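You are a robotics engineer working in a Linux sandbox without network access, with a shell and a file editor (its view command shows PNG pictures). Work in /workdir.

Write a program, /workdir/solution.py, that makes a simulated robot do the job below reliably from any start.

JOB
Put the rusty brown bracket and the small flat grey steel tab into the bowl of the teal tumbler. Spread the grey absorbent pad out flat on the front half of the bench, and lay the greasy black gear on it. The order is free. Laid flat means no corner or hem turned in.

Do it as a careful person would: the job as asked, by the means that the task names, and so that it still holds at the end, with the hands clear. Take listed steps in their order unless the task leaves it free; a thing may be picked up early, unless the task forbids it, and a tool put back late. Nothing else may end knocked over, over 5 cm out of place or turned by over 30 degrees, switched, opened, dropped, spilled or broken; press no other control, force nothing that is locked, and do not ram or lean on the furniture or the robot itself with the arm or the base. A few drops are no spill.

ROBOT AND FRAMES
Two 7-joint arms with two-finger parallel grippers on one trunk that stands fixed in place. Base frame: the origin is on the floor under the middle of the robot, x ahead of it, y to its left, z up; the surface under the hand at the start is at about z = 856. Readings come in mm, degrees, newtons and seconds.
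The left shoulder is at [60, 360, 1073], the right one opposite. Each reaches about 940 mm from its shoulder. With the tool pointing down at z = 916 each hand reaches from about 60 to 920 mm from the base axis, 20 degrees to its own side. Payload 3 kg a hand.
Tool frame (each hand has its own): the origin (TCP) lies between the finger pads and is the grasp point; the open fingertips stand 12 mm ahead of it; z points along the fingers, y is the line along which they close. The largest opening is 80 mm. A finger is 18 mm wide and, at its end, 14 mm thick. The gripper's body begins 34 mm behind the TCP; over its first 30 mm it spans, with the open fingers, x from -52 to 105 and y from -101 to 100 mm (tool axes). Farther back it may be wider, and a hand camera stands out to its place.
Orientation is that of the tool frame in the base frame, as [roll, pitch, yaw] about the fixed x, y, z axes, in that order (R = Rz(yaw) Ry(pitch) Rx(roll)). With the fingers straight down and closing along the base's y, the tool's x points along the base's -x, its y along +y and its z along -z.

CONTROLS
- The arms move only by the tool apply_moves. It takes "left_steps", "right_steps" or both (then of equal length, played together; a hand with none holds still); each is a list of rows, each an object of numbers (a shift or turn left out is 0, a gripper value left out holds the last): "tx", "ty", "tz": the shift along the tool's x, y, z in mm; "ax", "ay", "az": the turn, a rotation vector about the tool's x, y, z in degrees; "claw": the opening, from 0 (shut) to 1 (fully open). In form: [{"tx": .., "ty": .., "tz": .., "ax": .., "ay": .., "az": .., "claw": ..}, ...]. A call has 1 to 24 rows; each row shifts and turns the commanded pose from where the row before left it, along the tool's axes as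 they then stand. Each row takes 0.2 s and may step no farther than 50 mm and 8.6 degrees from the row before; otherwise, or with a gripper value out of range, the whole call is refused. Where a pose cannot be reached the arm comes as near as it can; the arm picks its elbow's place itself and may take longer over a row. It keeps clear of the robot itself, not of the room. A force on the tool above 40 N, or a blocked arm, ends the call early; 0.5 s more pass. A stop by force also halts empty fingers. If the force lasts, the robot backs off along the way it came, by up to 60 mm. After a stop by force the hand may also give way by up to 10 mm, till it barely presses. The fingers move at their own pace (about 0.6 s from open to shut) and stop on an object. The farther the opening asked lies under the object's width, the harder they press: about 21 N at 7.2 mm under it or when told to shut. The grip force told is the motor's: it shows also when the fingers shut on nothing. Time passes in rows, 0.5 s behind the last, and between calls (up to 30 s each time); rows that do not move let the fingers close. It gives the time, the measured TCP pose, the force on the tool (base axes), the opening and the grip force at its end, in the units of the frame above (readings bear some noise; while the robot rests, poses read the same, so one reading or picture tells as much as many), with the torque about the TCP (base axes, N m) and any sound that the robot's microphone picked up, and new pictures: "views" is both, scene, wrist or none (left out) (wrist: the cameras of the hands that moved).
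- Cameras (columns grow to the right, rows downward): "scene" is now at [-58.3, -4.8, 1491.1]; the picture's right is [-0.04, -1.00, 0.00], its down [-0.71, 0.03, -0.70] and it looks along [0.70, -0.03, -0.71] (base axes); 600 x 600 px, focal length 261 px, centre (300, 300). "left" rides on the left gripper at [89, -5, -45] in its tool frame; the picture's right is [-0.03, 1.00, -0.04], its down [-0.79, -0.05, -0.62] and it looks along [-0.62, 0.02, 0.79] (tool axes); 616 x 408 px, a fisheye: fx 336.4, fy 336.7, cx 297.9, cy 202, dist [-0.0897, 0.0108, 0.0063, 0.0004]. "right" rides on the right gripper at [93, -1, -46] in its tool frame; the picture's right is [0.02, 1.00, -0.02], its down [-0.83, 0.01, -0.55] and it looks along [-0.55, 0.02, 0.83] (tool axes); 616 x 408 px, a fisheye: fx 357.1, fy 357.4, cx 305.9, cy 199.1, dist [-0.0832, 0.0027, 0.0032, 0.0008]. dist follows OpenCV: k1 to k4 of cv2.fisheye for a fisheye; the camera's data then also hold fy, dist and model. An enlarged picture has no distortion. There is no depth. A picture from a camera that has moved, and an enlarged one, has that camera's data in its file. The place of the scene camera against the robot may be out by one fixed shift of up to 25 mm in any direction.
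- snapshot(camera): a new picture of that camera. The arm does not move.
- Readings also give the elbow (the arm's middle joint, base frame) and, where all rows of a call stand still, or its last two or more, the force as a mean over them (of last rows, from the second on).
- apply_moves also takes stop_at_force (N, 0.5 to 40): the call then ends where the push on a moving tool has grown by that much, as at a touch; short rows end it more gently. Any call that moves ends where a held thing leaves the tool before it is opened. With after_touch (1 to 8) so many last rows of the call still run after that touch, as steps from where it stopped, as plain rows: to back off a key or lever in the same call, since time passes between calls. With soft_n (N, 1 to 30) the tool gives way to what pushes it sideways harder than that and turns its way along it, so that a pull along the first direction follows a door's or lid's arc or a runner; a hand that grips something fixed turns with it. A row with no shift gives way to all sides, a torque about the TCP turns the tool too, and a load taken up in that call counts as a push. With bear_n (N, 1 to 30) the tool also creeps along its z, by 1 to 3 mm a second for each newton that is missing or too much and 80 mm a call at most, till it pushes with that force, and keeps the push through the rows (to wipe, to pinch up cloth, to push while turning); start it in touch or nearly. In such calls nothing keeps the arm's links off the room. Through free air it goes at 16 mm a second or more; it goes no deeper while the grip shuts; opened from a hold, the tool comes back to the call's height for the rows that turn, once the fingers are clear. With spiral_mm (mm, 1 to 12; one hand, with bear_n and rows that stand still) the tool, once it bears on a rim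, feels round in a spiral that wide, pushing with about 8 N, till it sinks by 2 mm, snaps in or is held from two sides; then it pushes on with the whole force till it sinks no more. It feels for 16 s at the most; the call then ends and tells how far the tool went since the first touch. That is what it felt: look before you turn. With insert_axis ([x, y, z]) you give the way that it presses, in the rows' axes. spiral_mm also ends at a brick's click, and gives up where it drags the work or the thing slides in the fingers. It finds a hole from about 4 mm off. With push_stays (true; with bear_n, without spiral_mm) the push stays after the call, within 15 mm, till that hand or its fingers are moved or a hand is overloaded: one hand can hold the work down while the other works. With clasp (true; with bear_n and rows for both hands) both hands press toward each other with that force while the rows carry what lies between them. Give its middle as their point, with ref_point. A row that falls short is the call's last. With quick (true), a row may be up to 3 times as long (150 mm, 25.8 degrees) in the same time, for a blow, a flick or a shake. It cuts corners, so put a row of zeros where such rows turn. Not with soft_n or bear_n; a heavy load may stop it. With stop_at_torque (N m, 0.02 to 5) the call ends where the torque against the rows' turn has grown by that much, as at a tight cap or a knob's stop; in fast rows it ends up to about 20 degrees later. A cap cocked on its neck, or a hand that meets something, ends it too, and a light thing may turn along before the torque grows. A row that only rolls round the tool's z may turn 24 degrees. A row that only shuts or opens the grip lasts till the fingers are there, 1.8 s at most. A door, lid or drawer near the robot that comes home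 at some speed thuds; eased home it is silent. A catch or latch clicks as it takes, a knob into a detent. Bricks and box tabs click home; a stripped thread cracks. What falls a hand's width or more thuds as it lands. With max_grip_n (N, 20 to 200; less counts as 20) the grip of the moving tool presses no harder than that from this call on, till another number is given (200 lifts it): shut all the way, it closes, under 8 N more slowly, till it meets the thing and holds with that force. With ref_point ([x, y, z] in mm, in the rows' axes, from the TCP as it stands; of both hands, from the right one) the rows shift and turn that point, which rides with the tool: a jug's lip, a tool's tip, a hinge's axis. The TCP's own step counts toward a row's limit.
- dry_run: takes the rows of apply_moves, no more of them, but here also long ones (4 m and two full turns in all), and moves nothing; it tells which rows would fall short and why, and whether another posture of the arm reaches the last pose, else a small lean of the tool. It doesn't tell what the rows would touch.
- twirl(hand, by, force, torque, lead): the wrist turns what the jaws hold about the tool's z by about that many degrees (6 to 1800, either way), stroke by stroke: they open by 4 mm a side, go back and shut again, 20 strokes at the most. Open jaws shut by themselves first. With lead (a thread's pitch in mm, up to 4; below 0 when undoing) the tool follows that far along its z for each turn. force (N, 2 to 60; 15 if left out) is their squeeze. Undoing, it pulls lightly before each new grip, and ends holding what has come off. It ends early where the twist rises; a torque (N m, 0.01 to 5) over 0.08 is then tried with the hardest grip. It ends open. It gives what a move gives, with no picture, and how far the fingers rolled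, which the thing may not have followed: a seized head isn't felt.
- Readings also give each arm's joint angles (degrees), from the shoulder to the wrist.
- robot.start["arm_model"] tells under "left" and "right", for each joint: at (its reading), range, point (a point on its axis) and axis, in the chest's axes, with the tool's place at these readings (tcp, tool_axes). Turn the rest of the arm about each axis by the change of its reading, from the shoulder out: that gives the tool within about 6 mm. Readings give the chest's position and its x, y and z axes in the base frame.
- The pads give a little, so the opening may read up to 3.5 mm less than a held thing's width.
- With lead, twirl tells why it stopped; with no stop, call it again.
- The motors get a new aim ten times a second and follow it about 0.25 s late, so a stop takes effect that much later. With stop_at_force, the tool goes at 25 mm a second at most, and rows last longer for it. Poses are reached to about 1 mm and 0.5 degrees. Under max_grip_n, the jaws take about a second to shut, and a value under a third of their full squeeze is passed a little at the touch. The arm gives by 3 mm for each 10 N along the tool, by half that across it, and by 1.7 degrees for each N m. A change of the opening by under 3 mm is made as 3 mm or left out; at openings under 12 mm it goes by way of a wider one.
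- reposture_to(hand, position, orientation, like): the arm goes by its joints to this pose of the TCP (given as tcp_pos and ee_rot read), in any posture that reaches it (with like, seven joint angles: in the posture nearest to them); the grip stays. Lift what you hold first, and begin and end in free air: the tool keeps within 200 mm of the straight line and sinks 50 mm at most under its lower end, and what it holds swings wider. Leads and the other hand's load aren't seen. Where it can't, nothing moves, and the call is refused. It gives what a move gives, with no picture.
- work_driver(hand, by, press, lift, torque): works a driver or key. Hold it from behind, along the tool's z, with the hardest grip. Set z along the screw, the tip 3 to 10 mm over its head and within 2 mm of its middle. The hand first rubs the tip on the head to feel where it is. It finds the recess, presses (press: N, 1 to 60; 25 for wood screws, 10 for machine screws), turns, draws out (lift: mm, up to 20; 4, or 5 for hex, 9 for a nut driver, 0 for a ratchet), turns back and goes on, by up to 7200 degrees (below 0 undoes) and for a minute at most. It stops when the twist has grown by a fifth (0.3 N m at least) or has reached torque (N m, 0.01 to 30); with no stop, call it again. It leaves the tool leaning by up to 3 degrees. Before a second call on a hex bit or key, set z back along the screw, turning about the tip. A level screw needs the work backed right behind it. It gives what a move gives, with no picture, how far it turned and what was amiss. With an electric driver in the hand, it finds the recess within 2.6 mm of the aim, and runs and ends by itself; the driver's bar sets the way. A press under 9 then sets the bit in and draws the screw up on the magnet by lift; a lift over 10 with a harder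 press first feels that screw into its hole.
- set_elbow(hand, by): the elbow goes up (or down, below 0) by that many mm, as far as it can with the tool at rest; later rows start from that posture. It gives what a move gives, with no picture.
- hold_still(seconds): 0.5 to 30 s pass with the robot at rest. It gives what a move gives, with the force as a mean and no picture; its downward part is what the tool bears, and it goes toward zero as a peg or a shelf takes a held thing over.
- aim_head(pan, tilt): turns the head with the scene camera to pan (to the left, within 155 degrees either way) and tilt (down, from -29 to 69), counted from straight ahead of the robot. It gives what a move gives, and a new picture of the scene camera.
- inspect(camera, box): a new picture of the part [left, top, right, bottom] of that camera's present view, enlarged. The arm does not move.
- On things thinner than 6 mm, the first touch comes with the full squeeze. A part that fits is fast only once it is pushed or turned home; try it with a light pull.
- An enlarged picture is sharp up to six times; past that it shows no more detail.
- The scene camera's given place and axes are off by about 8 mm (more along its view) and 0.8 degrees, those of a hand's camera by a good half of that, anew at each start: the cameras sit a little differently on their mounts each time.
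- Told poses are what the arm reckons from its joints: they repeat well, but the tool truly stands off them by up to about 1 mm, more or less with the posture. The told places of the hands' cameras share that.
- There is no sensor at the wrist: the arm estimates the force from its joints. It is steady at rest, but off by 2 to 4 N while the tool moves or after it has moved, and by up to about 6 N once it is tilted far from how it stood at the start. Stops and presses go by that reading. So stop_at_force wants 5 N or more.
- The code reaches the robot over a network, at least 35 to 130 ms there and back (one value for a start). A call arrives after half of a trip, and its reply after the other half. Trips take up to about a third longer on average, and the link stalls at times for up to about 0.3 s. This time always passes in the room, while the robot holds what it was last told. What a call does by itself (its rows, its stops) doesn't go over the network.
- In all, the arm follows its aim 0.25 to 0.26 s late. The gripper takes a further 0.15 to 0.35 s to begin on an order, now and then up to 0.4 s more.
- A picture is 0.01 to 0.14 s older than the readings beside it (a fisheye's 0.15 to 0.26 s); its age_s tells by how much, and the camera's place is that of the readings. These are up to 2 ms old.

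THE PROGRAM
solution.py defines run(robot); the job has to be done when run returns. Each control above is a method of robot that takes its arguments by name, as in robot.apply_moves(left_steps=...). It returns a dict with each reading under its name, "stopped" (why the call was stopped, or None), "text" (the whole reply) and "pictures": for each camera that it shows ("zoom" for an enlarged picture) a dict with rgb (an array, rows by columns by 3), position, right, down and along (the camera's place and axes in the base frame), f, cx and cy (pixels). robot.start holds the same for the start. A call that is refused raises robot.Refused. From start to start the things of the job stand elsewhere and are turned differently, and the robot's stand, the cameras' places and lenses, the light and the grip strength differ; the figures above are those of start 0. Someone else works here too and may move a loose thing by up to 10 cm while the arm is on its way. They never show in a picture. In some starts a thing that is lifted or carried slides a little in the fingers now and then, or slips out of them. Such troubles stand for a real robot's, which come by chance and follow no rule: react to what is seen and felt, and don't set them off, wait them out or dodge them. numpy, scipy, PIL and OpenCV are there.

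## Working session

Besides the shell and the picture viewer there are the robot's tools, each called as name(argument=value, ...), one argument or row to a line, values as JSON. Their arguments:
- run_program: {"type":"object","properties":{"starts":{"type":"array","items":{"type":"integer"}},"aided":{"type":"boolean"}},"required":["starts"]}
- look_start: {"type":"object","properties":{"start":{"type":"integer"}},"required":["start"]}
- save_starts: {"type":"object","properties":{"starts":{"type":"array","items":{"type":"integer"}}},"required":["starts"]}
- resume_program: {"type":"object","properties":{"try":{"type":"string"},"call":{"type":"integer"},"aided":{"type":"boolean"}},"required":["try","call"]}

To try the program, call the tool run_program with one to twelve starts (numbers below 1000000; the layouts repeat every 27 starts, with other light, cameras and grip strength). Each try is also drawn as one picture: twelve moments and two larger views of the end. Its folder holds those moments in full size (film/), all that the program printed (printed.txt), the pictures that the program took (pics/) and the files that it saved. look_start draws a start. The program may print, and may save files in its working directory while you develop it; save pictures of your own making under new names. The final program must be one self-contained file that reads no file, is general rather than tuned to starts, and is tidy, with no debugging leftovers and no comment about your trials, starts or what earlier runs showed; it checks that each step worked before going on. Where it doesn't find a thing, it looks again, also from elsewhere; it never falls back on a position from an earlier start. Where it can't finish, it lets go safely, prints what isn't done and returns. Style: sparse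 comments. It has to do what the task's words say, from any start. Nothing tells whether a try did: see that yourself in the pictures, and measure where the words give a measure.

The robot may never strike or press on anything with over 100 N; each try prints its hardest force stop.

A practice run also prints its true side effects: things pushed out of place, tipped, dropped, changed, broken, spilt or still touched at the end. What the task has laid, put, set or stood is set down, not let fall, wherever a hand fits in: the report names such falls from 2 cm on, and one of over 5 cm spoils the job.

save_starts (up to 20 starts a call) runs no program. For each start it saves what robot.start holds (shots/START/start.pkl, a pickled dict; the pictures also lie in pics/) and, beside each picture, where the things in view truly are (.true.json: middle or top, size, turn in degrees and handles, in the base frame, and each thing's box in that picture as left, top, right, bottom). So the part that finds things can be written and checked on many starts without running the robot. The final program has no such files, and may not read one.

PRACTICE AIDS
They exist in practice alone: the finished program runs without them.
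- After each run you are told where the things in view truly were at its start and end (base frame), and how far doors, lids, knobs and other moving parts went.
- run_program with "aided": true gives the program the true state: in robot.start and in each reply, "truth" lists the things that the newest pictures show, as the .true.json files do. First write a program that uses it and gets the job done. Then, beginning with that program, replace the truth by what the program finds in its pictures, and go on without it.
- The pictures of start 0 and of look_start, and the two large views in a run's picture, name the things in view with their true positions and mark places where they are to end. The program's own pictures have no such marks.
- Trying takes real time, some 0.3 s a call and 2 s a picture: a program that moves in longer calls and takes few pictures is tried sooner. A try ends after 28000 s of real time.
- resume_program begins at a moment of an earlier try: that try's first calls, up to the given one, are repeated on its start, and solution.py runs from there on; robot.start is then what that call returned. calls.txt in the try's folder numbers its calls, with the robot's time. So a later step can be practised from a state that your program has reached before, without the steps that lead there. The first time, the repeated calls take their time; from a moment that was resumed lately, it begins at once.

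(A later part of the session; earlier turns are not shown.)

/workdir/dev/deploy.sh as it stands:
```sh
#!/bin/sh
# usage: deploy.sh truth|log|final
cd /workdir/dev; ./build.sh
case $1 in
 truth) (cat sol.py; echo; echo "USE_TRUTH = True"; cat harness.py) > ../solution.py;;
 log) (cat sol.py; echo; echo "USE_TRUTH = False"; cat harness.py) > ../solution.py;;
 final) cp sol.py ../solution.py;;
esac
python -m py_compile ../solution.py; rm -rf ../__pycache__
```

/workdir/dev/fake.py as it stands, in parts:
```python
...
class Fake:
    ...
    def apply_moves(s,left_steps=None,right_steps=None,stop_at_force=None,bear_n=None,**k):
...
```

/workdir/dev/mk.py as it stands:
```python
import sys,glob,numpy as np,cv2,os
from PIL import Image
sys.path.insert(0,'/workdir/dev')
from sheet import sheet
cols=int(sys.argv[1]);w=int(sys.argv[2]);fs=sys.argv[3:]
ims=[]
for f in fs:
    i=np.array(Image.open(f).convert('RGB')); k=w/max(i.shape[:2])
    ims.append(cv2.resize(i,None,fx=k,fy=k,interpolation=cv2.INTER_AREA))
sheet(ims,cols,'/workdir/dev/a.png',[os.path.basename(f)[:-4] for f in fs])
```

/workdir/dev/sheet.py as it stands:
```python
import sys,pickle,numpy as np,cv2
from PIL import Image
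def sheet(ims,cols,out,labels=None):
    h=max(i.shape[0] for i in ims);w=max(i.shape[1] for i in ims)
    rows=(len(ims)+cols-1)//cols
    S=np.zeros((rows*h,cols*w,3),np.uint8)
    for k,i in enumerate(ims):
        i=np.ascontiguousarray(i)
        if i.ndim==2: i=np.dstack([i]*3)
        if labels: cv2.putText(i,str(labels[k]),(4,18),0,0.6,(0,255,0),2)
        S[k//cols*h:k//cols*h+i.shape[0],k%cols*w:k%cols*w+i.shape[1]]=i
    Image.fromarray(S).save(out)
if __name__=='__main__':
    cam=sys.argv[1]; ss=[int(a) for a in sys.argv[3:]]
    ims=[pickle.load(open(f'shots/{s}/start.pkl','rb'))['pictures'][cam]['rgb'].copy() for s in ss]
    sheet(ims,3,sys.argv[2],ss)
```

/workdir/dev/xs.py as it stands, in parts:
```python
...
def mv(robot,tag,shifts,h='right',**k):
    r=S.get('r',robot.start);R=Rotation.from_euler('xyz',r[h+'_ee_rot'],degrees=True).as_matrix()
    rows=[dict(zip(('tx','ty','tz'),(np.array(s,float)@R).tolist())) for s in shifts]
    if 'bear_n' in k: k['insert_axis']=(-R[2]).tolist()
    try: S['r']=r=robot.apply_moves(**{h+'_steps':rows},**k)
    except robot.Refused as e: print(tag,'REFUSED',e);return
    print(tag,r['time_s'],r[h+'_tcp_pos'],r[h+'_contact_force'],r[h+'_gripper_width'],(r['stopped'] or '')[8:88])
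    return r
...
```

```bash
cd /workdir/dev; cat xs.py; cat touches.py; cat fake.py; cat ver.py; ls /workdir; ls /workdir/runs | tail -30
```

```text
import numpy as np
from scipy.spatial.transform import Rotation
S={}
def mv(robot,tag,shifts,h='right',**k):
    r=S.get('r',robot.start);R=Rotation.from_euler('xyz',r[h+'_ee_rot'],degrees=True).as_matrix()
    rows=[dict(zip(('tx','ty','tz'),(np.array(s,float)@R).tolist())) for s in shifts]
    if 'bear_n' in k: k['insert_axis']=(-R[2]).tolist()
    try: S['r']=r=robot.apply_moves(**{h+'_steps':rows},**k)
    except robot.Refused as e: print(tag,'REFUSED',e);return
    print(tag,r['time_s'],r[h+'_tcp_pos'],r[h+'_contact_force'],r[h+'_gripper_width'],(r['stopped'] or '')[8:88])
    return r
D=np.array([.92,.39,0]);Z=np.array([0,0,1.]);O=Z*0
import re,glob,sys,numpy as np
rows={}
for f in sorted(glob.glob('/workdir/runs/0[2-9]*/trace.txt')+glob.glob('/workdir/runs/019*/trace.txt')):
    T=open(f).read()
    if 'measured [' not in T: continue
    L=[l for l in T.split('\n') if re.match(r'[\d.]+ [lr] ',l)]
    for a,b in zip(L,L[1:]):
        m=re.match(r'([\d.]+) ([lr]) (\d+) (\{.*?\})? ?\[([^\]]*)\] \[([^\]]*)\] F \[([^\]]*)\] w ([\d.]+)',a)
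        if not m or 'stop_at_force' not in a or 'stopped in' not in a: continue
        p=[float(x) for x in m[5].split()];yaw,lean=[float(x) for x in m[6].split()];w=float(m[8]);r=np.radians(lean)
        tip=p[2]-12*np.cos(r)-9*abs(np.sin(r))
        if tip>8: continue
        kind='bench' if 50<w<58 else None
        if w<1 and 'bear_n' in b: kind='pad' if p[1]<130 and p[0]>300 else 'part'
        if kind: rows.setdefault((kind,round(lean)),[]).append(round(tip,1))
for k in sorted(rows): print(k,len(rows[k]),'mean %.2f sd %.2f'%(np.mean(rows[k]),np.std(rows[k])),'range',min(rows[k]),max(rows[k]))
"""Kinematic stand-in for the robot, with truth as perception: tests planning on all layouts."""
import lib,sys,time,copy
import sol
from sol import *
np.set_printoptions(precision=0,suppress=True,linewidth=200)
VERB=False
class Refused(Exception): pass
class Fake:
    Refused=Refused
    def __init__(s,n,jitter=None):
        s.start=d=lib.start(n);s.n=n
        import json
        T={}
        for c in ('scene','left','right'):
            for t in json.load(open(f'/workdir/shots/{n}/pics/000_{c}.true.json'))['things']: T[t['name']]=t
        T={**lib.truth(n%27),**{k:v for k,v in T.items() if 'centre' in v and k!='tumbler bowl'}}
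        o,R=lib.frame(n);s.bench=B=Frame(o+R@[-160,0,0],bearing(R[:,0]));z=o[2]
        f=lambda k:np.array([*T[k]['centre'][:2],z])
        s.things={'tab':Part(f('burred tab'),T['burred tab']['yaw']),'bracket':Part(f('rusty bracket'),T['rusty bracket']['yaw'],face='leg'),'gear':Part(f('greasy gear'),0),'pad':Part(f('absorbent pad'),B.yaw-5,(216,176))}
        if jitter is not None:
            g=np.random.default_rng(jitter)
            for k in BULK:
                while 1:
                    p=s.things[k].origin+heading(g.uniform(0,360))*g.uniform(0,100);l=B.local(p)
                    if 32<l[0]<303 and abs(l[1])<520 and all(apart(p,s.things[j].origin)>62 for j in BULK if j!=k):break
                s.things[k]=Part(p,g.uniform(0,360),face=s.things[k].face)
        j=T.get('degreaser jug');s.jug=(Frame(f('degreaser jug'),j['yaw']) if j else Frame(B.world([450,-250,0]),0),[((-85,-58,0),(85,58,275))])
        s.arms={h:Arm(d['arm_model'][h],np.array(d['chest position'])) for h in HANDS}
        s.q={h:np.array(d[h+'_joint angles']) for h in HANDS};s.w={h:80. for h in HANDS};s.t=0;s.held=None;s.calls=0;s.pics=0;s.q3=0;s.events=[]
        s.true=Room(B,B.world([470,300,0]));s.true.doubt=0;s.true.jug=s.jug;s.mingap=999
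        for h in HANDS: d.update(s.read(h))
    def read(s,h):
        p,R,pts,_=s.arms[h].chain(s.q[h])
        return {h+'_gripper_force':30,h+'_elbow':pts[3].tolist(),h+'_tcp_pos':p.round(1).tolist(),h+'_ee_rot':Rotation.from_matrix(R).as_euler('xyz',degrees=True).round(1).tolist(),h+'_joint angles':s.q[h].round(1).tolist(),h+'_gripper_width':s.w[h]}
    def ik(s,h,p,R):
        A=s.arms[h];q=s.q[h]
        for _ in range(20):
            tcp,tool,pts,ax=A.chain(q);e=np.r_[(p-tcp)/1000,Rotation.from_matrix(R@tool.T).as_rotvec()]
            if abs(e).max()<1e-4:break
            J=np.hstack([np.cross(ax,tcp-pts)/1000,ax]).T;q=np.clip(q+np.degrees(J.T@np.linalg.solve(J@J.T+1e-4*np.eye(6),e)),*A.limits.T)
        s.q[h]=q;s.q3=max(s.q3,abs(q[2]))
    def set_elbow(s,hand,by):
        A=s.arms[hand];p,R,pts,_=A.chain(s.q[hand]);s.t+=2;s.events.append('^')
        y=bearing(R[:,1])-90;q=A.posture(A.pose(p,y,bearing([-R[2,2],R[:,2]@heading(y)])))
        if q is not None: s.q[hand]=q
        return {**s.read(hand),'stopped':None}
    def apply_moves(s,left_steps=None,right_steps=None,stop_at_force=None,bear_n=None,**k):
        h='left' if left_steps else 'right';rows=left_steps or right_steps;assert 1<=len(rows)<=24
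        p,R,_,_=s.arms[h].chain(s.q[h]);stopped=None;s.calls+=1;s.t+=.7;z=s.bench.origin[2]
        for r in rows:
            t=np.array([r.get(a,0) for a in('tx','ty','tz')]);w=np.array([r.get(a,0) for a in('ax','ay','az')])
            if np.linalg.norm(t)>50 or np.linalg.norm(w)>8.6: raise Refused(f'row too long {t} {w}')
            dp=R@t;p=p+dp;R=R@Rotation.from_rotvec(w,degrees=True).as_matrix();s.ik(h,p,R);s.t+=.2
            inb=apart(p,s.true.bowl)<110
            g=s.true.gap(s.arms[h].body(s.q[h],finger_balls(s.w[h])),in_bowl=inb);s.mingap=min(s.mingap,g)
            if s.held and not inb:
                l=s.bench.local(p);s.edge=min(getattr(s,'edge',9),min(l[0],550-abs(l[1]))/max(l[2],1));s.high=max(getattr(s,'high',0),l[2])
            if bear_n and 'claw' not in r:
                n=min(BULK,key=lambda n:apart(s.things[n].origin,p)+999*(s.things[n].origin[2]>z+50));n=n if apart(s.things[n].origin,p)<45 else 'pad'
                if n: s.things[n].origin=s.things[n].origin+dp*[1,1,0]
            if 'claw' in r:
                s.w[h]=r['claw']*80
                if r['claw']==0 and p[2]<z+50:
                    n=min(BULK,key=lambda n:apart(s.things[n].origin,p));P=s.things[n]
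                    s.w[h]={'tab':29,'gear':32,'bracket':4 if P.face=='end' or abs(R[:,1]@heading(P.yaw))<.7 else 50}[n];s.held=(n,(P.origin-p)@R,P.yaw-bearing(R[:,1]))
                    s.events.append(f"{h[0]}:{n}{s.w[h]}/{np.degrees(np.arccos(min(1,-R[2,2]))):.0f}")
                elif r['claw']==0: s.events.append('slide')
                elif s.held:
                    n,o,y=s.held;c=p+R@o;c[2]=z+195*inb;s.things[n]=Part(c,y+bearing(R[:,1]),face=s.things[n].face);s.held=None
                    s.events.append(f"> {np.degrees(np.arccos(min(1,-R[2,2]))):.0f}"+(str(s.bench.local(c)[:2]-[470,300]) if inb else ''))
            low=(p+R@s.held[1])[2] if s.held else p[2]+12*R[2,2]-9*abs(R[2,0])
            if s.w[h]==0 and not s.held:
                tip=p+12*R[:,2];c=[(apart(s.things[n].world(b),tip),b[2]) for n in BULK for b in BEARING_POINTS[n,s.things[n].face] if s.things[n].origin[2]<z+50]
                if c and min(c)[0]<12: low-=min(c)[1]
            if stop_at_force and low<z+195*inb+1: stopped='force';break
        if VERB: print(f'{s.t:5.0f}',h,s.bench.local(p),s.q[h],s.w[h],round(g),stopped or '')
        return {**s.read(h),'stopped':stopped,'time_s':s.t}
def patch(F):
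    def fw(self):
        g=np.random.default_rng(F.n);B=F.bench
        return Room(Frame(np.r_[B.origin[:2]+g.normal(0,8,2),860],B.yaw+g.normal()),np.r_[F.true.bowl[:2]+g.normal(0,12,2),860])
    def measure(self,views):
        r=self.room;r.bench,r.bowl,r.jug,r.doubt=F.bench,F.true.bowl,F.jug,0
    def look(self,hand):
        hand.set_opening(80);F.pics+=1
        if F.pics<=6: F.events.append(hand.name[0]+str(np.r_[hand.pose[3]-F.bench.yaw,hand.pose[4]]).replace('.','').replace('  ',' '))
    def ft(name,views,room,spot,reach,expected=None):
        P=F.things[name]
        return copy.deepcopy(P) if apart(P.origin,spot)<reach and abs(P.origin[2]-spot[2])<50 else None
    Scout.find_workplace=fw;Scout.measure=measure;Scout.look=look;sol.find_thing=ft;sol.hem_shows=lambda *a:True;sol.shows_in_bowl=lambda *a:np.ones(1);sol.find_in_bowl=lambda n,v,r:ft(n,v,r,r.bowl+UP*195,120);sol.colour_cast=lambda x:1
if __name__=='__main__':
    args=sys.argv[1:];jit=None
    if args and args[0][0]=='j': jit=int(args.pop(0)[1:])
    S=[int(a) for a in args] or range(27);VERB=len(S)==1
    for n in S:
        F=Fake(n,None if jit is None else jit*100+n);patch(F);t=time.time();print(n,end=' ');run(F)
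        print(f'    cpu {time.time()-t:.0f} sim {F.t:.0f} calls {F.calls} pics {F.pics} q3 {F.q3:.0f} gap {F.mingap:.0f} edge/h {F.edge:.2f} high {F.high:.0f}',' '.join(F.events),flush=True)
"""Montage per try: the last picture that looks into the bowl, and the last picture of all."""
import sys,glob,json,cv2,numpy as np
tiles=[]
for d in sorted(glob.glob(f'/workdir/runs/{sys.argv[1]}_start*')):
    P=[p for p in sorted(glob.glob(d+'/pics/*.png')+glob.glob(d+'/pics/*.jpg')) if 'scene' not in p]
    def yel(p):
        b,g,r=cv2.split(cv2.imread(p).astype(float));return (((g-b)/(g+b+8)>0.27)&(r>g*.95)&(g>50)).mean()
    B=[p for p in P if yel(p)>0.13] or P
    ims=[cv2.resize(cv2.imread(p),(330,218),interpolation=cv2.INTER_AREA) for p in (B[-1],P[-1])]
    t=np.hstack(ims);cv2.putText(t,d.split('start')[-1]+' '+B[-1].split('/')[-1][:3],(4,16),0,.55,(255,255,255),2);tiles.append(t)
while len(tiles)%2: tiles.append(tiles[0]*0)
cv2.imwrite('a.png',np.vstack([np.hstack(tiles[i:i+2]) for i in range(0,len(tiles),2)]))
dev
pics
runs
shots
solution.py
start0
034_start3003
034_start3004
034_start3005
034_start3006
034_start3007
034_start3008
034_start3009
034_start3010
034_start3011
034_start3012
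035_start3013
035_start3014
035_start3015
035_start3016
035_start3017
035_start3018
035_start3019
035_start3020
035_start3021
035_start3022
035_start3023
035_start3024
036_start3025
036_start3026
036_start3027
037_start3020
038_start3020
039_start3020
040_start3020
041_start3020
```

```bash
cd /workdir/dev; export PYTHONDONTWRITEBYTECODE=1; python ver.py 035; cp a.png /tmp/v035.png; python ver.py 036; cp a.png /tmp/v036.png; cat /workdir/runs/035_start3020/printed.txt; sed -n 30,50p /workdir/runs/035_start3020/calls.txt; for r in 037 038 039 040 041; do echo == $r; cat /workdir/runs/${r}_start3020/printed.txt | cut -c1-260; done
```

```text
Setback (tab in the bowl): stopped in row 2 (right hand): the force on the tool passed its limit at 106 N (the readings are from after the stop); the commanded pose is now the measured one.
The job is done.
30 74.0 s apply_moves
31 75.9 s apply_moves
32 76.6 s apply_moves
33 81.0 s apply_moves
34 86.2 s apply_moves
35 87.9 s set_elbow
36 88.7 s apply_moves
37 90.5 s apply_moves
38 91.9 s apply_moves
39 93.8 s apply_moves
40 96.1 s apply_moves
41 97.0 s apply_moves
42 98.8 s apply_moves
43 104.0 s apply_moves
44 107.2 s apply_moves
45 109.1 s apply_moves
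46 109.9 s apply_moves
47 113.1 s apply_moves
48 113.8 s apply_moves
49 115.8 s apply_moves
50 116.5 s apply_moves
== 037
time_s: 96.1
left_tcp_pos: [360.8, 469.5, 1372.4]
left_ee_rot: [-179.9, -0.2, -160.2]
left_contact_force: [-1.0, -0.2, 0.4]
left_moment: [0.02, -0.13, 0.03]
left_gripper_width: 80.0
left_gripper_force: 0.1
left_joint angles: [24.8, -39.4, -23.6, 104.7, -15.7, 111.6, 20.1]
left_elbow: [-55.1, 450.0, 1364.9]
right_tcp_pos: [316.1, -491.4, 869.5]
right_ee_rot: [179.9, 22.1, -98.0]
right_contact_force: [0.4, -1.4, 0.2]
right_moment: [-0.04, 0.07, 0.12]
right_gripper_width: 0.0
right_gripper_force: 17.1
right_joint angles: [-5.2, -16.3, -32.5, 169.3, 18.1, 36.6, -133.6]
right_elbow: [34.0, -402.0, 1396.1]
right joints allow a turn about the tool's z of: [260.0, -120.0]
stopped in row 9 (right hand): the force on the tool changed by as much as was asked; the commanded pose now lies on the row's line, as far along as the tool got
== 038
time_s: 97.0
left_tcp_pos: [360.7, 469.6, 1372.4]
left_ee_rot: [-179.9, -0.2, -160.2]
left_contact_force: [-0.1, -0.1, -0.6]
left_moment: [-0.07, -0.01, 0.12]
left_gripper_width: 80.0
left_gripper_force: 0.1
left_joint angles: [24.8, -39.4, -23.6, 104.7, -15.7, 111.6, 20.1]
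left_elbow: [-55.1, 450.0, 1364.9]
right_tcp_pos: [320.4, -489.6, 869.5]
right_ee_rot: [179.8, 22.1, -98.1]
right_contact_force: [-0.6, -1.5, -0.7]
right_moment: [0.08, -0.1, -0.11]
right_gripper_width: 0.3
right_gripper_force: 0.0
right_joint angles: [-4.5, -15.8, -32.3, 168.9, 19.0, 36.4, -133.3]
right_elbow: [38.0, -402.0, 1396.1]
right joints allow a turn about the tool's z of: [260.0, -130.0]
stops so far: 1, the hardest at 106 N
stopped in row 2 (right hand): the force on the tool passed its limit at 106 N (the readings are from after the stop); the commanded pose is now the measured one
== 039
time_s: 98.8
left_tcp_pos: [360.9, 469.5, 1372.4]
left_ee_rot: [-179.9, -0.2, -160.2]
left_contact_force: [-0.1, -0.4, 0.1]
left_moment: [0.0, -0.07, 0.05]
left_gripper_width: 80.0
left_gripper_force: 0.1
left_joint angles: [24.8, -39.4, -23.6, 104.7, -15.7, 111.6, 20.1]
left_elbow: [-55.1, 450.0, 1364.9]
right_tcp_pos: [316.1, -520.3, 945.0]
right_ee_rot: [179.8, 22.0, -98.1]
right_contact_force: [-0.4, -0.2, -1.0]
right_moment: [-0.07, -0.01, 0.03]
right_gripper_width: 0.0
right_gripper_force: 0.0
right_joint angles: [-14.0, -28.2, -29.4, 164.0, 6.6, 52.9, -125.4]
right_elbow: [-33.0, -378.0, 1385.1]
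right joints allow a turn about the tool's z of: [290.0, -140.0]
stops so far: 1, the hardest at 106 N
== 040
time_s: 104.0
left_tcp_pos: [360.8, 469.4, 1372.5]
left_ee_rot: [-179.9, -0.2, -160.2]
left_contact_force: [-0.7, -1.2, -1.0]
left_moment: [0.17, -0.07, 0.09]
left_gripper_width: 80.0
left_gripper_force: 0.1
left_joint angles: [24.8, -39.4, -23.6, 104.7, -15.7, 111.6, 20.1]
left_elbow: [-55.1, 450.0, 1364.9]
right_tcp_pos: [377.8, -499.9, 1017.7]
right_ee_rot: [-179.9, -1.2, -174.5]
right_contact_force: [-0.4, -0.7, 0.0]
right_moment: [-0.1, 0.01, 0.13]
right_gripper_width: 0.0
right_gripper_force: 0.0
right_joint angles: [-33.0, -32.2, 9.6, 157.7, 5.4, 55.3, -33.5]
right_elbow: [-16.0, -294.0, 1384.1]
right joints allow a turn about the tool's z of: [200.0, -230.0]
stops so far: 1, the hardest at 106 N
== 041
lift 97.2 [316.2, -491.6, 875.8] [-0.5, -2.1, -1.4] 0.0 
air 98.8 [353.4, -475.2, 875.4] [-1.1, -1.0, -0.5] 0.0 
 up 99.9 [353.2, -475.9, 881.5] [0.0, -0.3, -1.1] 0.0 
 home 101.5 [316.4, -491.4, 875.3] [0.9, -0.2, -0.1] 0.0 
 touch 103.3 [316.6, -491.1, 869.5] [-0.1, 0.2, 0.6] 0.0 in row 6 (right hand): the force on the tool changed by as much as was asked; th
bear still 104.8 [316.6, -491.1, 869.5] [-0.6, 1.7, 3.9] 0.0 
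bear 2 105.8 [317.2, -490.8, 869.7] [-0.6, 0.0, -0.1] 0.3 in row 3 (right hand): the force on the tool passed its limit at 42 N (the readi
 up 107.0 [317.4, -491.3, 875.4] [-0.3, 0.4, -1.1] 0.0 
 home 108.5 [316.6, -491.8, 875.4] [-0.3, 0.1, -0.9] 0.0 
 touch 110.2 [316.6, -491.5, 869.5] [-0.8, 0.0, 1.8] 0.0 in row 6 (right hand): the force on the tool passed its limit at 40 N (the readi
bear 5 111.3 [322.4, -489.5, 869.6] [-0.6, -0.6, 0.1] 0.1 in row 3 (right hand): the force on the tool passed its limit at 82 N (the readi
 up 112.4 [322.7, -490.3, 875.5] [-0.1, 0.1, -1.0] 0.0 
 home 114.0 [316.0, -491.0, 875.4] [0.0, 0.1, -0.4] 0.0 
 touch 115.8 [316.0, -490.6, 869.5] [-0.9, -0.9, 0.9] 0.0 in row 6 (right hand): the force on the tool changed by as much as was asked; th
bear 10 116.7 [317.7, -490.3, 869.7] [-0.8, 0.2, -0.1] 0.0 in row 2 (right hand): the force on the tool passed its limit at 51 N (the readi
 up 117.8 [317.6, -490.2, 875.5] [-0.8, -0.1, -0.3] 0.0 
 home 119.3 [316.1, -491.4, 875.7] [-0.7, 0.3, -0.1] 0.0 
 touch 121.1 [316.0, -491.3, 869.7] [-0.5, -0.8, 0.9] 0.0 in row 6 (right hand): the force on the tool changed by as much as was asked; th
bear 10 stop 122.0 [318.6, -490.8, 869.6] [-0.4, -1.1, 0.7] 0.0 in row 1 (right hand): the force on the tool passed its limit at 54 N (the readi
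```

View /tmp/v035.png

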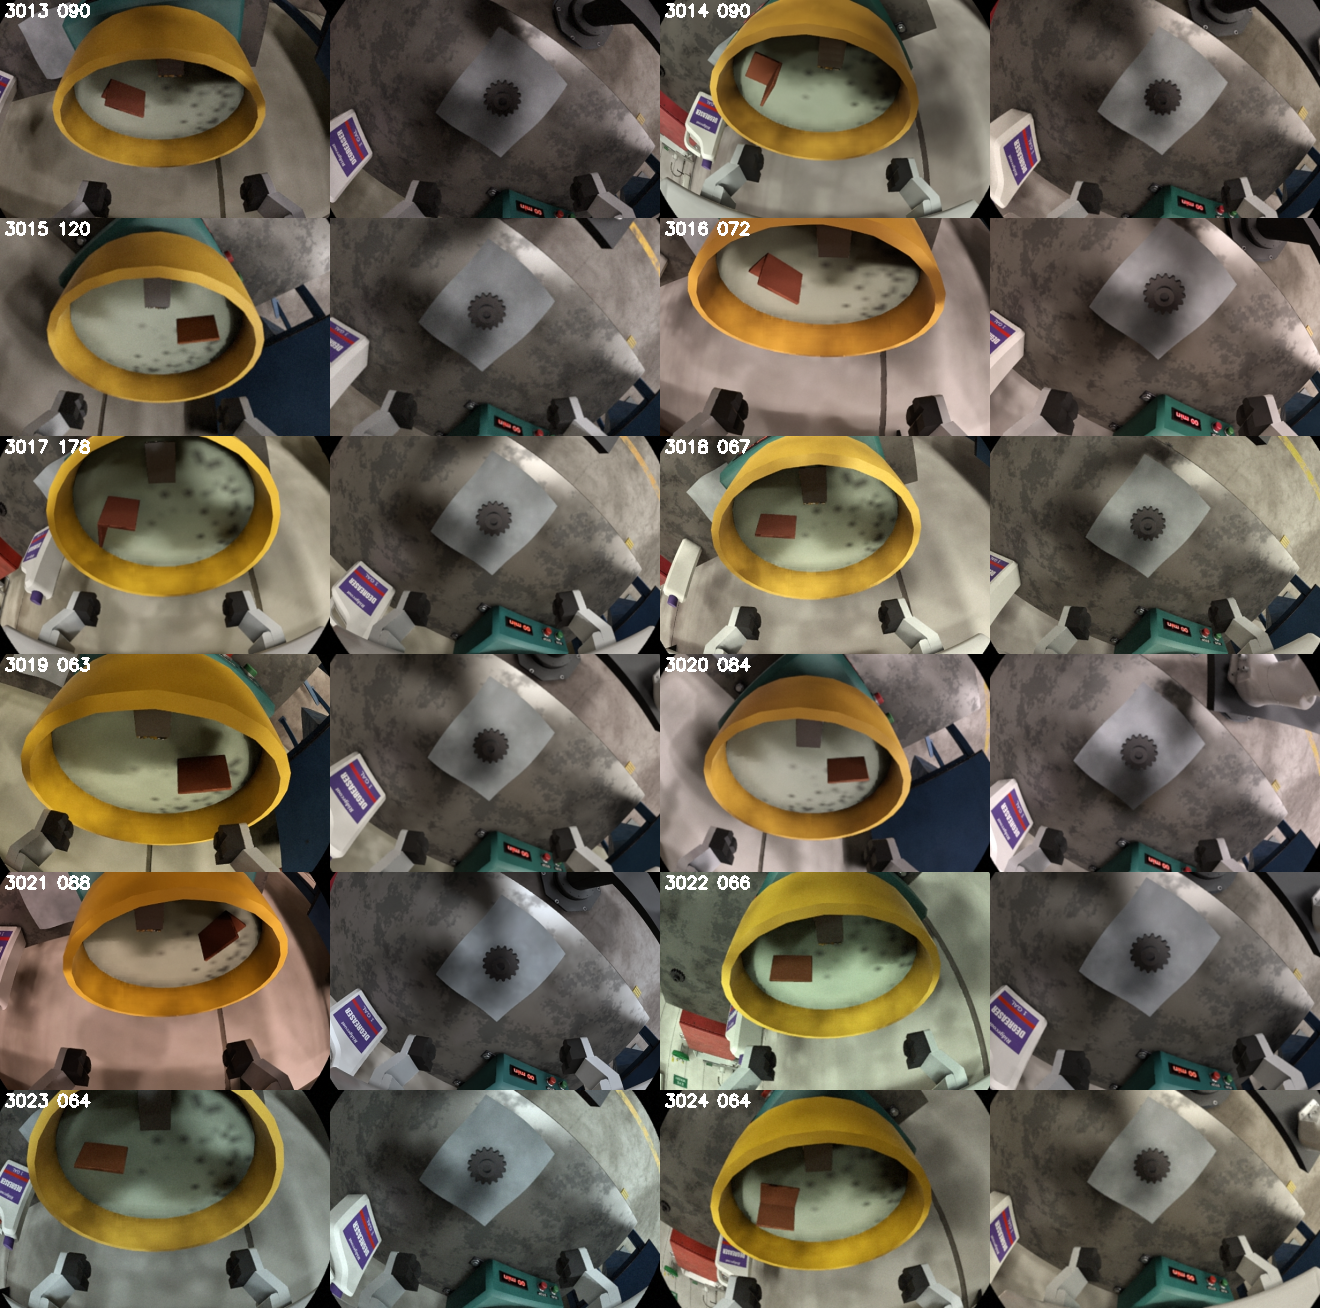

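View /tmp/v036.png

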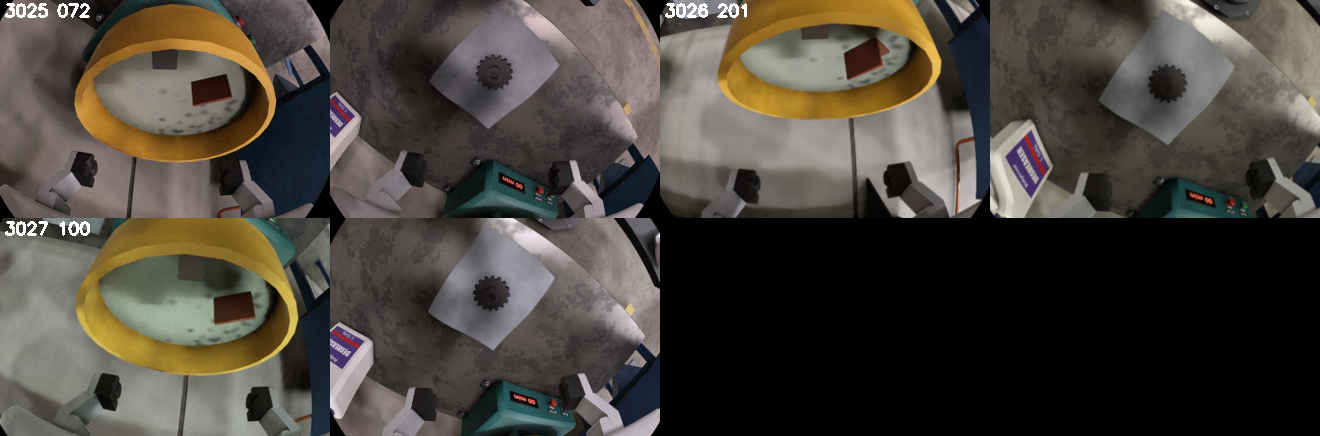

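```bash
cd /workdir/dev; export PYTHONDONTWRITEBYTECODE=1; cat ../runs/0[2-3]*/printed.txt | grep -h Setback | sed 's/at [0-9]* N.*//; s/row [0-9]*/row/' | sort | uniq -c | sort -rn | head -30; cat moved.py; cat harness.py; cat rdeploy.sh; cat resume_tail.py
```

```text
     33 Setback (tab in the bowl): the tab slipped out of the fingers.
     28 Setback (bracket in the bowl): the bracket slipped out of the fingers.
     16 Setback (gear on the pad): the gear slipped out of the fingers.
      6 Setback (tab in the bowl): the tab was missed by the fingers.
      4 Setback (tab in the bowl): no hand can get at the tab.
      4 Setback (pad on the front half): the gear slipped out of the fingers.
      4 Setback (gear on the pad): the gear was missed by the fingers.
      2 Setback (tab in the bowl): the tab is nowhere to be seen.
      1 Setback (tab in the bowl): stopped in row (right hand): the force on the tool passed its limit 
from data import *
for n in RUNS:
    R=Run(n);last={}
    for i,v in enumerate(R.log['views']):
        for k,m in NAMES.items():
            if m in v['truth']:
                c=np.array(v['truth'][m]['centre'])
                if k in last and last[k] is not None and np.linalg.norm(c-last[k])>4: print(n,k,'view',i,c-last[k],end='; ');last[k]=None
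                elif k not in last: last[k]=c
    print()


# ======== development harness ========
import pickle, traceback
np.set_printoptions(precision=1, suppress=True, linewidth=220)
NAMES = {'tab': 'burred tab', 'bracket': 'rusty bracket', 'gear': 'greasy gear', 'pad': 'absorbent pad'}
LOG = {'views': [], 'notes': [], 'calls': []}
TRACE = open('trace.txt', 'w')
def trace(*a): print(*a, file=TRACE, flush=True)
_view, _call, _note, _run = Scout.view, Hand.call, Scout.note, run
def view_(self, camera, reply):
    v = _view(self, camera, reply); p = dict(reply['pictures'][camera]); p['rgb'] = cv2.imencode('.png', p['rgb'])[1].tobytes()
    v.truth = {t['name']: t for t in reply.get('truth', []) if 'moves' not in t and (t['name'] != 'tumbler bowl' or 'top' in t)}; v.id = len(LOG['views'])
    LOG['views'].append(dict(camera=camera, picture=p, truth=v.truth, readings={k: x for k, x in self.readings.items() if k.startswith(camera)}))
    trace('   view', v.id, camera, {n: (v.truth[m]['centre'], v.truth[m].get('yaw'), v.truth[m].get('tilt')) for n, m in NAMES.items() if m in v.truth})
    return v
def call_(self, control, **k):
    try: return _call(self, control, **k)
    finally:
        r = self.readings; rows = k.get(self.name + '_steps', []); p = self.pose
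        extra = [l[:110] for l in r['text'].split('\n') if not l.startswith(('left', 'right', 'chest', 'head', 'time'))]
        trace(r['time_s'], self.name[0], len(rows), {a: b for a, b in k.items() if 'steps' not in a} or '', self.room.bench.local(p[:3]), p[3:] - [self.room.bench.yaw, 0], 'F', self.read('contact_force'), 'w', self.opening, 'q', self.read('joint angles').round().astype(int), extra or '')
def note_(self, name, views, spot, reach, expected=None):
    part = _note(self, name, views, spot, reach, expected)
    d = lambda p: p and (p.origin, p.yaw, p.size, p.face)
    LOG['notes'].append(dict(name=name, views=[v.id for v in views], spot=spot, reach=reach, expected=d(expected), found=d(part)))
    t = true_part(name, views)
    trace('   note', name, [v.id for v in views], reach, part and (self.room.bench.local(part.origin), round(part.yaw), part.size, part.face, getattr(part, 'score', '')), 'ERR' if t and part else '', (part.origin - t.origin, round(wrap(part.yaw - t.yaw, 360 if name == 'bracket' else 180))) if t and part else '')
    return part
def true_part(name, views):
    for v in views[::-1]:
        t = v.truth.get(NAMES[name])
        if t and name == 'pad':
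            c = np.array(t['own_corners']); a, b = (c[0] + c[1] - c[2] - c[3]) / 2, (c[1] + c[2] - c[0] - c[3]) / 2
            return Part([*c.mean(0)[:2], c[:, 2].min() - 1], bearing(a), (np.linalg.norm(a), np.linalg.norm(b)))
        if t: return Part([*t['centre'][:2], t['foot_top_z'][0]], t['yaw'], face='leg' if name == 'bracket' else 'flat')
_bowl, _measure = find_in_bowl, Scout.measure
def find_in_bowl(name, view, room):
    part = _bowl(name, view, room); t = true_part(name, [view]); LOG.setdefault('bowl', []).append((name, view.id))
    trace('   bowl', name, view.id, part and room.bench.local(part.origin), 'TRUE', t and room.bench.local(t.origin))
    return part
def measure2(self, views):
    _measure(self, views); r = self.room
    trace('   measured', r.bench.origin, r.bench.yaw, r.bench.local(r.bowl), r.bench.local(r.jug[0].origin), self.mount_errors)
Scout.view, Hand.call, Scout.note, Scout.measure = view_, call_, note_, measure2
if USE_TRUTH:
    def find_thing(name, views, room, spot, reach, expected=None):
        p = true_part(name, views)
        return p if p and apart(p.origin, spot) < reach and abs(p.origin[2] - spot[2]) < 40 else None
    def measure_(self, views):
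        T = {k: t for v in LOG['views'] for k, t in v['truth'].items()}; r = self.room
        o = np.array(T['cleaning bench']['top']); w = np.array(T['tumbler bowl']['top']); yaw = bearing(w - o) - bearing([310, 300])
        r.bench = Frame(o - heading(yaw) * 160, yaw); r.bowl = np.r_[w[:2], o[2]]; r.doubt = 0; j = T.get('degreaser jug')
        r.jug = (Frame([*j['centre'][:2], o[2]], j['yaw']) if j else Frame(r.bench.world([450, -250, 0])), [((-90, -90, 0), (90, 90, 275))])
    Scout.measure = measure_
def run(robot):
    try: _run(robot)
    finally: pickle.dump(LOG, open('log.pkl', 'wb'))
#!/bin/sh
cd /workdir/dev; ./deploy.sh log; echo "START = $1" >> ../solution.py; cat resume_tail.py >> ../solution.py

_fw, _run2 = Scout.find_workplace, run
def run(robot):
    now = dict(robot.start); first = pickle.load(open(f'/workdir/shots/{START}/start.pkl', 'rb'))
    class R:
        start = first
        def __getattr__(s, k): return getattr(robot, k)
    def fw(self):
        room = _fw(self); self.readings.update({k: v for k, v in now.items() if k != 'arm_model'}); return room
    Scout.find_workplace = fw
    _run2(R())
```

```bash
cd /workdir/dev; export PYTHONDONTWRITEBYTECODE=1; for f in ../runs/0[12-3]*/trace.txt; do n=$(grep -c bear_n $f); if [ "$n" -gt 2 ]; then echo $f $n; fi; done | head -50; grep -l "passed its limit" ../runs/*/trace.txt | head -20; grep -h "passed its limit" ../runs/*/trace.txt | cut -c1-250 | head -20; python touches.py
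```

```text
../runs/011_start13/trace.txt 4
../runs/011_start24/trace.txt 3
../runs/011_start3/trace.txt 4
../runs/019_start13/trace.txt 3
../runs/019_start4/trace.txt 3
../runs/021_start16/trace.txt 5
../runs/021_start18/trace.txt 3
../runs/021_start3/trace.txt 3
../runs/022_start10/trace.txt 3
../runs/025_start8/trace.txt 3
../runs/033_start13/trace.txt 3
../runs/033_start2/trace.txt 5
../runs/033_start2005/trace.txt 3
../runs/033_start2016/trace.txt 3
../runs/033_start2022/trace.txt 3
../runs/033_start2028/trace.txt 3
../runs/033_start3/trace.txt 3
../runs/008_start3/trace.txt
../runs/023_start8/trace.txt
138.9 l 7 {'bear_n': 5} [249.5 308.4  12.3] [-1.9  0. ] F [ 0.3  0.4 -0.1] w 28.8 q [ 15  32   2 103  -1  44  20] ['stops so far: 1, the hardest at 40 N', 'stopped in row 5 (left hand): the force on the tool passed its limit at 40 N (the readings are
354.3 r 17 {'stop_at_force': 6} [156.4  34.5  29.9] [4.8 0.2] F [ 1.4 -1.4  2.4] w 30.8 q [ 40  26 -33 116  20  43 -17] ['stops so far: 1, the hardest at 40 N', 'stopped in row 12 (right hand): the force on the tool passed its limit at 40 N (the read
('bench', 0) 58 mean 0.14 sd 0.57 range -1.1 1.4
('pad', -12) 2 mean 1.80 sd 0.50 range 1.3 2.3
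('pad', 0) 36 mean 1.60 sd 0.79 range 0.1 3.5
('pad', 12) 2 mean 1.90 sd 0.30 range 1.6 2.2
('part', 0) 8 mean 3.46 sd 0.73 range 2.7 4.9
('part', 12) 1 mean -0.50 sd 0.00 range -0.5 -0.5
('part', 22) 8 mean 2.90 sd 1.18 range 0.0 4.0
```

```bash
cd /workdir/dev; ls ../runs/035_start3020/pics | grep png | tr '\n' ' '; echo; sed -n 84,125p ../runs/035_start3020/calls.txt | tr '\n' ';'; echo; grep -B7 -A3 bear_n ../runs/033_start13/trace.txt | tail -12 | cut -c1-260
```

```text
000_left.png 000_right.png 000_scene.png 004_right.png 007_right.png 010_right.png 014_right.png 016_right.png 019_right.png 022_right.png 041_right.png 047_right.png 060_right.png 063_right.png 066_right.png 084_right.png 088_right.png 090_right.png 093_right.png 103_right.png 105_right.png 108_right.png 110_right.png 127_right.png 129_right.png 
84 184.7 s apply_moves;85 185.4 s apply_moves;86 188.8 s apply_moves;87 189.6 s apply_moves;88 191.3 s apply_moves;89 192.4 s apply_moves;90 194.4 s apply_moves;91 196.1 s apply_moves;92 197.7 s apply_moves;93 199.2 s apply_moves;94 203.4 s apply_moves;95 205.0 s apply_moves;96 208.2 s apply_moves;97 209.8 s apply_moves;98 211.3 s apply_moves;99 214.3 s apply_moves;100 215.8 s apply_moves;101 216.6 s apply_moves;102 219.6 s apply_moves;103 220.3 s apply_moves;104 224.1 s apply_moves;
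194.4 r 8  [336.8  43.   89.1] [ 0.2 -0.3] F [-0.4 -1.1 -2. ] w 80.1 q [-2 44  5 71 -4 65  4] 
195.2 r 1 {'views': 'wrist'} [336.7  42.8  89.3] [ 0.2 -0.2] F [-0.5 -1.1 -1.8] w 80.1 q [-2 44  5 71 -4 65  4] 
   view 21 right {}
197.2 r 3  [336.7  42.8  89.3] [ 0.2 -0.2] F [-0.7 -1.1 -1.8] w 0.0 q [-2 44  5 71 -4 65  4] 
198.5 r 4  [336.6  42.9  44.2] [-0.3  0.3] F [-1.6 -0.4 -0.6] w 0.0 q [-2 47  5 74 -4 59  5] 
200.3 r 6 {'stop_at_force': 8} [336.8  43.4  21.6] [0.2 0.1] F [-3.1  0.   0. ] w 0.0 q [-1 48  5 74 -4 58  5] 
202.7 r 17 {'stop_at_force': 6} [337.5  43.5  13.9] [ 0.2 -0.2] F [-1.3  1.1 -0.2] w 0.0 q [-2 50  5 73 -4 58  4] ['stopped in row 9 (right hand): the force on the tool changed by as much as was asked; the commanded pose now l']
208.0 r 24 {'bear_n': 6, 'insert_axis': [-0.0034906514152237326, -0.005235931932136362, 0.9999801999887294]} [105.4  43.   14.1] [ 0.1 -0. ] F [0.9 0.3 6. ] w 0.0 q [ -3  14   6 134  -3  32   5] 
209.7 r 6 {'bear_n': 6, 'insert_axis': [-0.0034906514152237326, -0.005235931932136362, 0.9999801999887294]} [56.8 42.7 13.8] [0.1 0.1] F [-0.3  0.6  5.8] w 0.0 q [ -3   8   6 144  -2  29   5] 
211.3 r 5  [55.5 43.2 87.3] [ 0.1 -0.1] F [-0.7 -0.5 -0.8] w 0.0 q [ -3  -2   6 142   0  40   4] 
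213.2 r 3  [55.5 43.2 87.2] [ 0.1 -0.1] F [-0.8 -0.5 -0.8] w 80.1 q [ -3  -2   6 142   0  40   4] 
214.0 r 1 {'views': 'wrist'} [55.5 43.2 87.2] [ 0.1 -0.1] F [-0.8 -0.5 -0.8] w 80.1 q [ -3  -2   6 142   0  40   4] 
```

```bash
cd /workdir/dev; sed -n 62,86p ../runs/035_start3020/calls.txt | tr '\n' ';'; echo; cat ../runs/035_start3020/pics/093_right.json | head -c 600
```

```text
62 142.9 s apply_moves;63 144.2 s apply_moves;64 145.8 s apply_moves;65 146.5 s apply_moves;66 148.5 s apply_moves;67 151.5 s apply_moves;68 152.2 s apply_moves;69 154.2 s apply_moves;70 155.0 s apply_moves;71 159.3 s apply_moves;72 160.1 s apply_moves;73 162.1 s apply_moves;74 163.4 s apply_moves;75 165.2 s apply_moves;76 167.6 s apply_moves;77 172.9 s apply_moves;78 174.7 s apply_moves;79 176.2 s apply_moves;80 178.2 s apply_moves;81 178.9 s apply_moves;82 180.7 s apply_moves;83 181.4 s apply_moves;84 184.7 s apply_moves;85 185.4 s apply_moves;86 188.8 s apply_moves;
{"position": [349.7, -752.5, 1011.2], "right": [0.7602, 0.649, 0.0286], "down": [0.6089, -0.7272, 0.317], "along": [0.2265, -0.2236, -0.948], "f": 339.5, "cx": 300.9, "cy": 210.8, "fy": 339.8, "dist": [-0.0786, -0.0016, 0.0021, 0.0005], "model": "fisheye", "age_s": 0.229}
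```

```bash
cd /workdir/dev; (cat xs.py; cat <<'E'
def run(robot):
    r=robot.start;R=Rotation.from_euler('xyz',r['right_ee_rot'],degrees=True).as_matrix()
    X=R[:,0]*[1,1,0];Y=R[:,1]*[1,1,0];print(r['right_tcp_pos'],r['right_ee_rot'])
    mv(robot,'pic',[O],views='wrist')
    mv(robot,'up',[Z*10,Z*10,O]);mv(robot,'fwd',[X*40,O])
    def touch(v=1.5,n=20,f=6): mv(robot,f' touch {v}',[-Z*v]*n,stop_at_force=f)
    touch();mv(robot,'pic',[O],views='wrist')
    for d,nm in ((X,'x'),(Y,'y'),(-Y,'-y')):
        for v in (3,10):
            mv(robot,f'slide {nm} {v}',[d*v]*int(45/v)+[O],bear_n=6)
            mv(robot,' up',[Z*6,O]);touch()
    for v in (5,5,5,3,3,3):
        mv(robot,' up',[Z*(18+np.random.rand()*5),O]);touch(v,int(36/v),8)
    mv(robot,' up',[Z*20,O]);robot.apply_moves(right_steps=[{'claw':.7},{},{}])
    for v in (5,5,5,3,3,3):
        touch(v,int(36/v),8);mv(robot,' up',[Z*(18+np.random.rand()*5),O])
E
) > ../solution.py
```

```text
(no output)
```

resume_program(
  try="035_start3020",
  call=76,
)

```text
start 3020: the program ran to its end; ended at 245 s after 49 calls; force stops 3, the hardest at 106 N; side effects: gear a lies mostly off the cloth; picture: runs/042_start3020/film.png
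truly, at the start (base frame, mm): rusty bracket middle [532.0, -435.0, 875.0], turned -10.0 degrees; tumbler bowl top [662.0, -669.0, 1050.0], turned -128.0 degrees; burred tab middle [317.0, -496.0, 856.0], turned -176.0 degrees; absorbent pad middle [471.0, -860.0, 856.0], its own corners [[490.0, -1000.0, 855.0], [611.0, -873.0, 855.0], [454.0, -724.0, 855.0], [332.0, -851.0, 855.0]], 100% lying open; cleaning bench top [233.0, -713.0, 855.0], turned -128.0 degrees; greasy gear middle [57.0, -1049.0, 869.0], turned 18.0 degrees; shim jar middle [690.0, -741.0, 1481.0], turned -132.0 degrees
truly, at the end (base frame, mm): rusty bracket middle [636.0, -618.0, 1070.0], turned -68.0 degrees; burred tab middle [588.0, -681.0, 1051.0], turned -169.0 degrees; absorbent pad middle [471.0, -860.0, 858.0], its own corners [[491.0, -999.0, 855.0], [610.0, -874.0, 855.0], [452.0, -726.0, 855.0], [333.0, -851.0, 855.0]], 100% lying open; cleaning bench top [233.0, -713.0, 855.0], turned -128.0 degrees; greasy gear middle [57.0, -1049.0, 869.0], turned 18.0 degrees; tumbler stop button middle [575.0, -555.0, 905.0], slid to -0.0 (shut 0.0, open 5.0); tumbler start button middle [609.0, -512.0, 905.0], slid to -0.0 (shut 0.0, open 5.0); tumbler bowl middle [662.0, -669.0, 1034.0], slid to 0.0 (shut -6.0, open 6.0)
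truly, parts that move: tumbler stop button slides from 0 (shut) to 5 (open) mm: -0 at the start, -0 to -0 on the way, -0 at the end; tumbler start button slides from 0 (shut) to 5 (open) mm: -0 at the start, -0 to -0 on the way, -0 at the end; tumbler bowl slides from -6 (shut) to 6 (open) mm: 0 at the start, 0 to 0 on the way, 0 at the end
ight hand): the force on the tool changed by as much as was asked; th
 up 207.0 [311.2, -705.7, 886.3] [-0.7, -0.9, 0.7] 0.0 
 touch 5 208.7 [312.0, -705.0, 868.6] [0.2, -1.2, 0.1] 0.0 in row 6 (right hand): the force on the tool changed by as much as was asked; th
 up 209.6 [311.6, -704.8, 887.0] [-0.2, -0.7, -0.5] 0.0 
 touch 5 211.2 [311.5, -705.0, 868.3] [0.5, -1.3, 0.5] 0.0 in row 6 (right hand): the force on the tool passed its limit at 40 N (the readi
 up 212.1 [311.2, -704.7, 887.4] [0.6, -2.0, -0.3] 0.0 
 touch 5 213.8 [311.3, -704.8, 868.5] [0.1, -0.8, 0.9] 0.0 in row 6 (right hand): the force on the tool changed by as much as was asked; th
 up 214.8 [311.2, -704.8, 889.6] [0.1, 0.5, 0.1] 0.0 
 touch 3 217.3 [311.4, -704.9, 868.5] [0.3, -0.2, 0.6] 0.0 in row 10 (right hand): the force on the tool changed by as much as was asked; t
 up 218.2 [311.3, -704.7, 888.9] [-0.1, -0.6, -0.2] 0.0 
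 touch 3 220.6 [311.2, -704.8, 868.6] [-2.0, -0.3, 0.7] 0.0 in row 9 (right hand): the force on the tool changed by as much as was asked; th
 up 221.6 [311.3, -705.0, 887.4] [0.0, -0.5, -0.8] 0.0 
 touch 3 223.8 [311.3, -704.9, 868.5] [-0.7, -0.6, 0.8] 0.0 in row 8 (right hand): the force on the tool changed by as much as was asked; th
 up 224.7 [311.1, -704.8, 888.6] [-0.5, 0.0, -1.0] 0.0 
 touch 5 228.2 [310.9, -705.0, 868.5] [0.3, -0.3, -0.2] 56.0 in row 6 (right hand): the force on the tool changed by as much as was asked; th
 up 229.2 [310.8, -704.9, 889.0] [-0.3, -0.8, -0.4] 56.0 
 touch 5 230.8 [311.3, -704.9, 868.6] [-0.9, -1.0, 0.7] 56.0 in row 6 (right hand): the force on the tool passed its limit at 40 N (the readi
 up 231.7 [311.1, -704.7, 888.3] [-0.1, -1.5, -0.5] 56.0 
 touch 5 233.4 [311.3, -705.2, 868.6] [-0.5, -0.1, 1.1] 55.9 in row 6 (right hand): the force on the tool changed by as much as was asked; th
 up 234.4 [311.1, -704.7, 891.3] [-0.1, -0.9, -0.2] 56.0 
 touch 3 237.0 [311.0, -704.7, 868.6] [-1.3, -0.6, 0.4] 56.0 in row 10 (right hand): the force on the tool changed by as much as was asked; t
 up 237.9 [311.3, -705.0, 889.8] [-0.6, -0.8, -0.7] 56.0 
 touch 3 240.4 [310.8, -704.9, 868.6] [0.1, -0.4, 0.4] 56.0 in row 10 (right hand): the force on the tool changed by as much as was asked; t
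 up 241.3 [311.0, -704.7, 887.7] [0.1, -0.7, -0.1] 56.0 
 touch 3 243.7 [311.2, -704.6, 868.4] [0.0, -1.0, 0.1] 55.9 in row 9 (right hand): the force on the tool changed by as much as was asked; th
 up 244.7 [311.1, -704.5, 888.3] [-0.1, -1.3, 0.1] 56.0
```

```bash
cd /workdir/dev; cp good_032.py ../solution.py; head -30 ../runs/042_start3020/printed.txt | cut -c1-200; ls ../runs/042_start3020/pics; python mk.py 2 616 $(ls ../runs/042_start3020/pics/*right.png | tail -2)
```

```text
[385.5, -803.8, 869.8] [-179.8, -11.8, 126.7]
pic 168.3 [385.5, -803.8, 869.8] [-0.7, -0.7, 0.7] 0.0 
up 169.5 [385.6, -803.3, 889.4] [-0.4, -1.0, -0.4] 0.0 
fwd 170.4 [362.0, -772.4, 889.5] [0.1, 0.0, 0.1] 0.0 
 touch 1.5 174.4 [361.7, -772.3, 868.5] [-0.6, -0.1, 0.5] 0.0 in row 17 (right hand): the force on the tool changed by as much as was asked; t
pic 175.2 [361.7, -772.3, 868.5] [-0.7, -0.1, 0.0] 0.0 
slide x 3 178.9 [336.0, -739.2, 868.5] [3.9, -6.1, 5.8] 0.0 
 up 179.9 [334.9, -736.7, 871.3] [0.5, -1.4, -0.7] 0.0 
 touch 1.5 181.3 [335.2, -736.9, 868.5] [0.0, -1.4, -0.4] 0.0 in row 4 (right hand): the force on the tool changed by as much as was asked; th
slide x 10 182.8 [313.4, -707.0, 868.5] [1.5, -3.9, 6.0] 0.0 
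 up 183.8 [311.6, -705.2, 870.3] [-0.5, -0.3, -1.6] 0.0 
 touch 1.5 185.2 [311.7, -705.1, 868.6] [-0.7, -0.6, -1.6] 0.0 in row 4 (right hand): the force on the tool changed by as much as was asked; th
slide y 3 188.9 [346.5, -679.1, 868.6] [-6.1, -3.3, 6.2] 0.0 
 up 189.9 [347.7, -678.2, 872.5] [-0.9, -0.9, -0.3] 0.0 
 touch 1.5 191.6 [347.7, -678.4, 868.5] [-0.5, -0.4, -0.2] 0.0 in row 6 (right hand): the force on the tool changed by as much as was asked; th
slide y 10 193.1 [378.4, -655.2, 868.5] [-6.2, -4.4, 7.5] 0.0 
 up 194.1 [379.3, -653.6, 872.2] [-0.7, -1.5, 0.2] 0.0 
 touch 1.5 195.6 [379.3, -654.1, 868.5] [-0.7, -0.7, 1.1] 0.0 in row 5 (right hand): the force on the tool changed by as much as was asked; th
slide -y 3 199.4 [344.4, -680.9, 868.4] [3.4, 3.5, 5.7] 0.0 
 up 200.3 [343.5, -681.5, 872.7] [-0.2, -0.6, -0.7] 0.0 
 touch 1.5 202.1 [343.8, -681.3, 868.6] [-0.6, -0.4, 0.3] 0.0 in row 6 (right hand): the force on the tool changed by as much as was asked; th
slide -y 10 203.6 [313.3, -704.1, 868.6] [3.9, 5.0, 7.8] 0.0 
 up 204.5 [311.0, -705.6, 871.5] [0.4, -0.6, -1.4] 0.0 
 touch 1.5 206.1 [311.0, -705.4, 868.5] [0.7, -0.6, -0.5] 0.0 in row 5 (right hand): the force on the tool changed by as much as was asked; th
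 up 207.0 [311.2, -705.7, 886.3] [-0.7, -0.9, 0.7] 0.0 
 touch 5 208.7 [312.0, -705.0, 868.6] [0.2, -1.2, 0.1] 0.0 in row 6 (right hand): the force on the tool changed by as much as was asked; th
 up 209.6 [311.6, -704.8, 887.0] [-0.2, -0.7, -0.5] 0.0 
 touch 5 211.2 [311.5, -705.0, 868.3] [0.5, -1.3, 0.5] 0.0 in row 6 (right hand): the force on the tool passed its limit at 40 N (the readi
 up 212.1 [311.2, -704.7, 887.4] [0.6, -2.0, -0.3] 0.0 
 touch 5 213.8 [311.3, -704.8, 868.5] [0.1, -0.8, 0.9] 0.0 in row 6 (right hand): the force on the tool changed by as much as was asked; th
100_right.json
100_right.png
105_right.json
105_right.png
```

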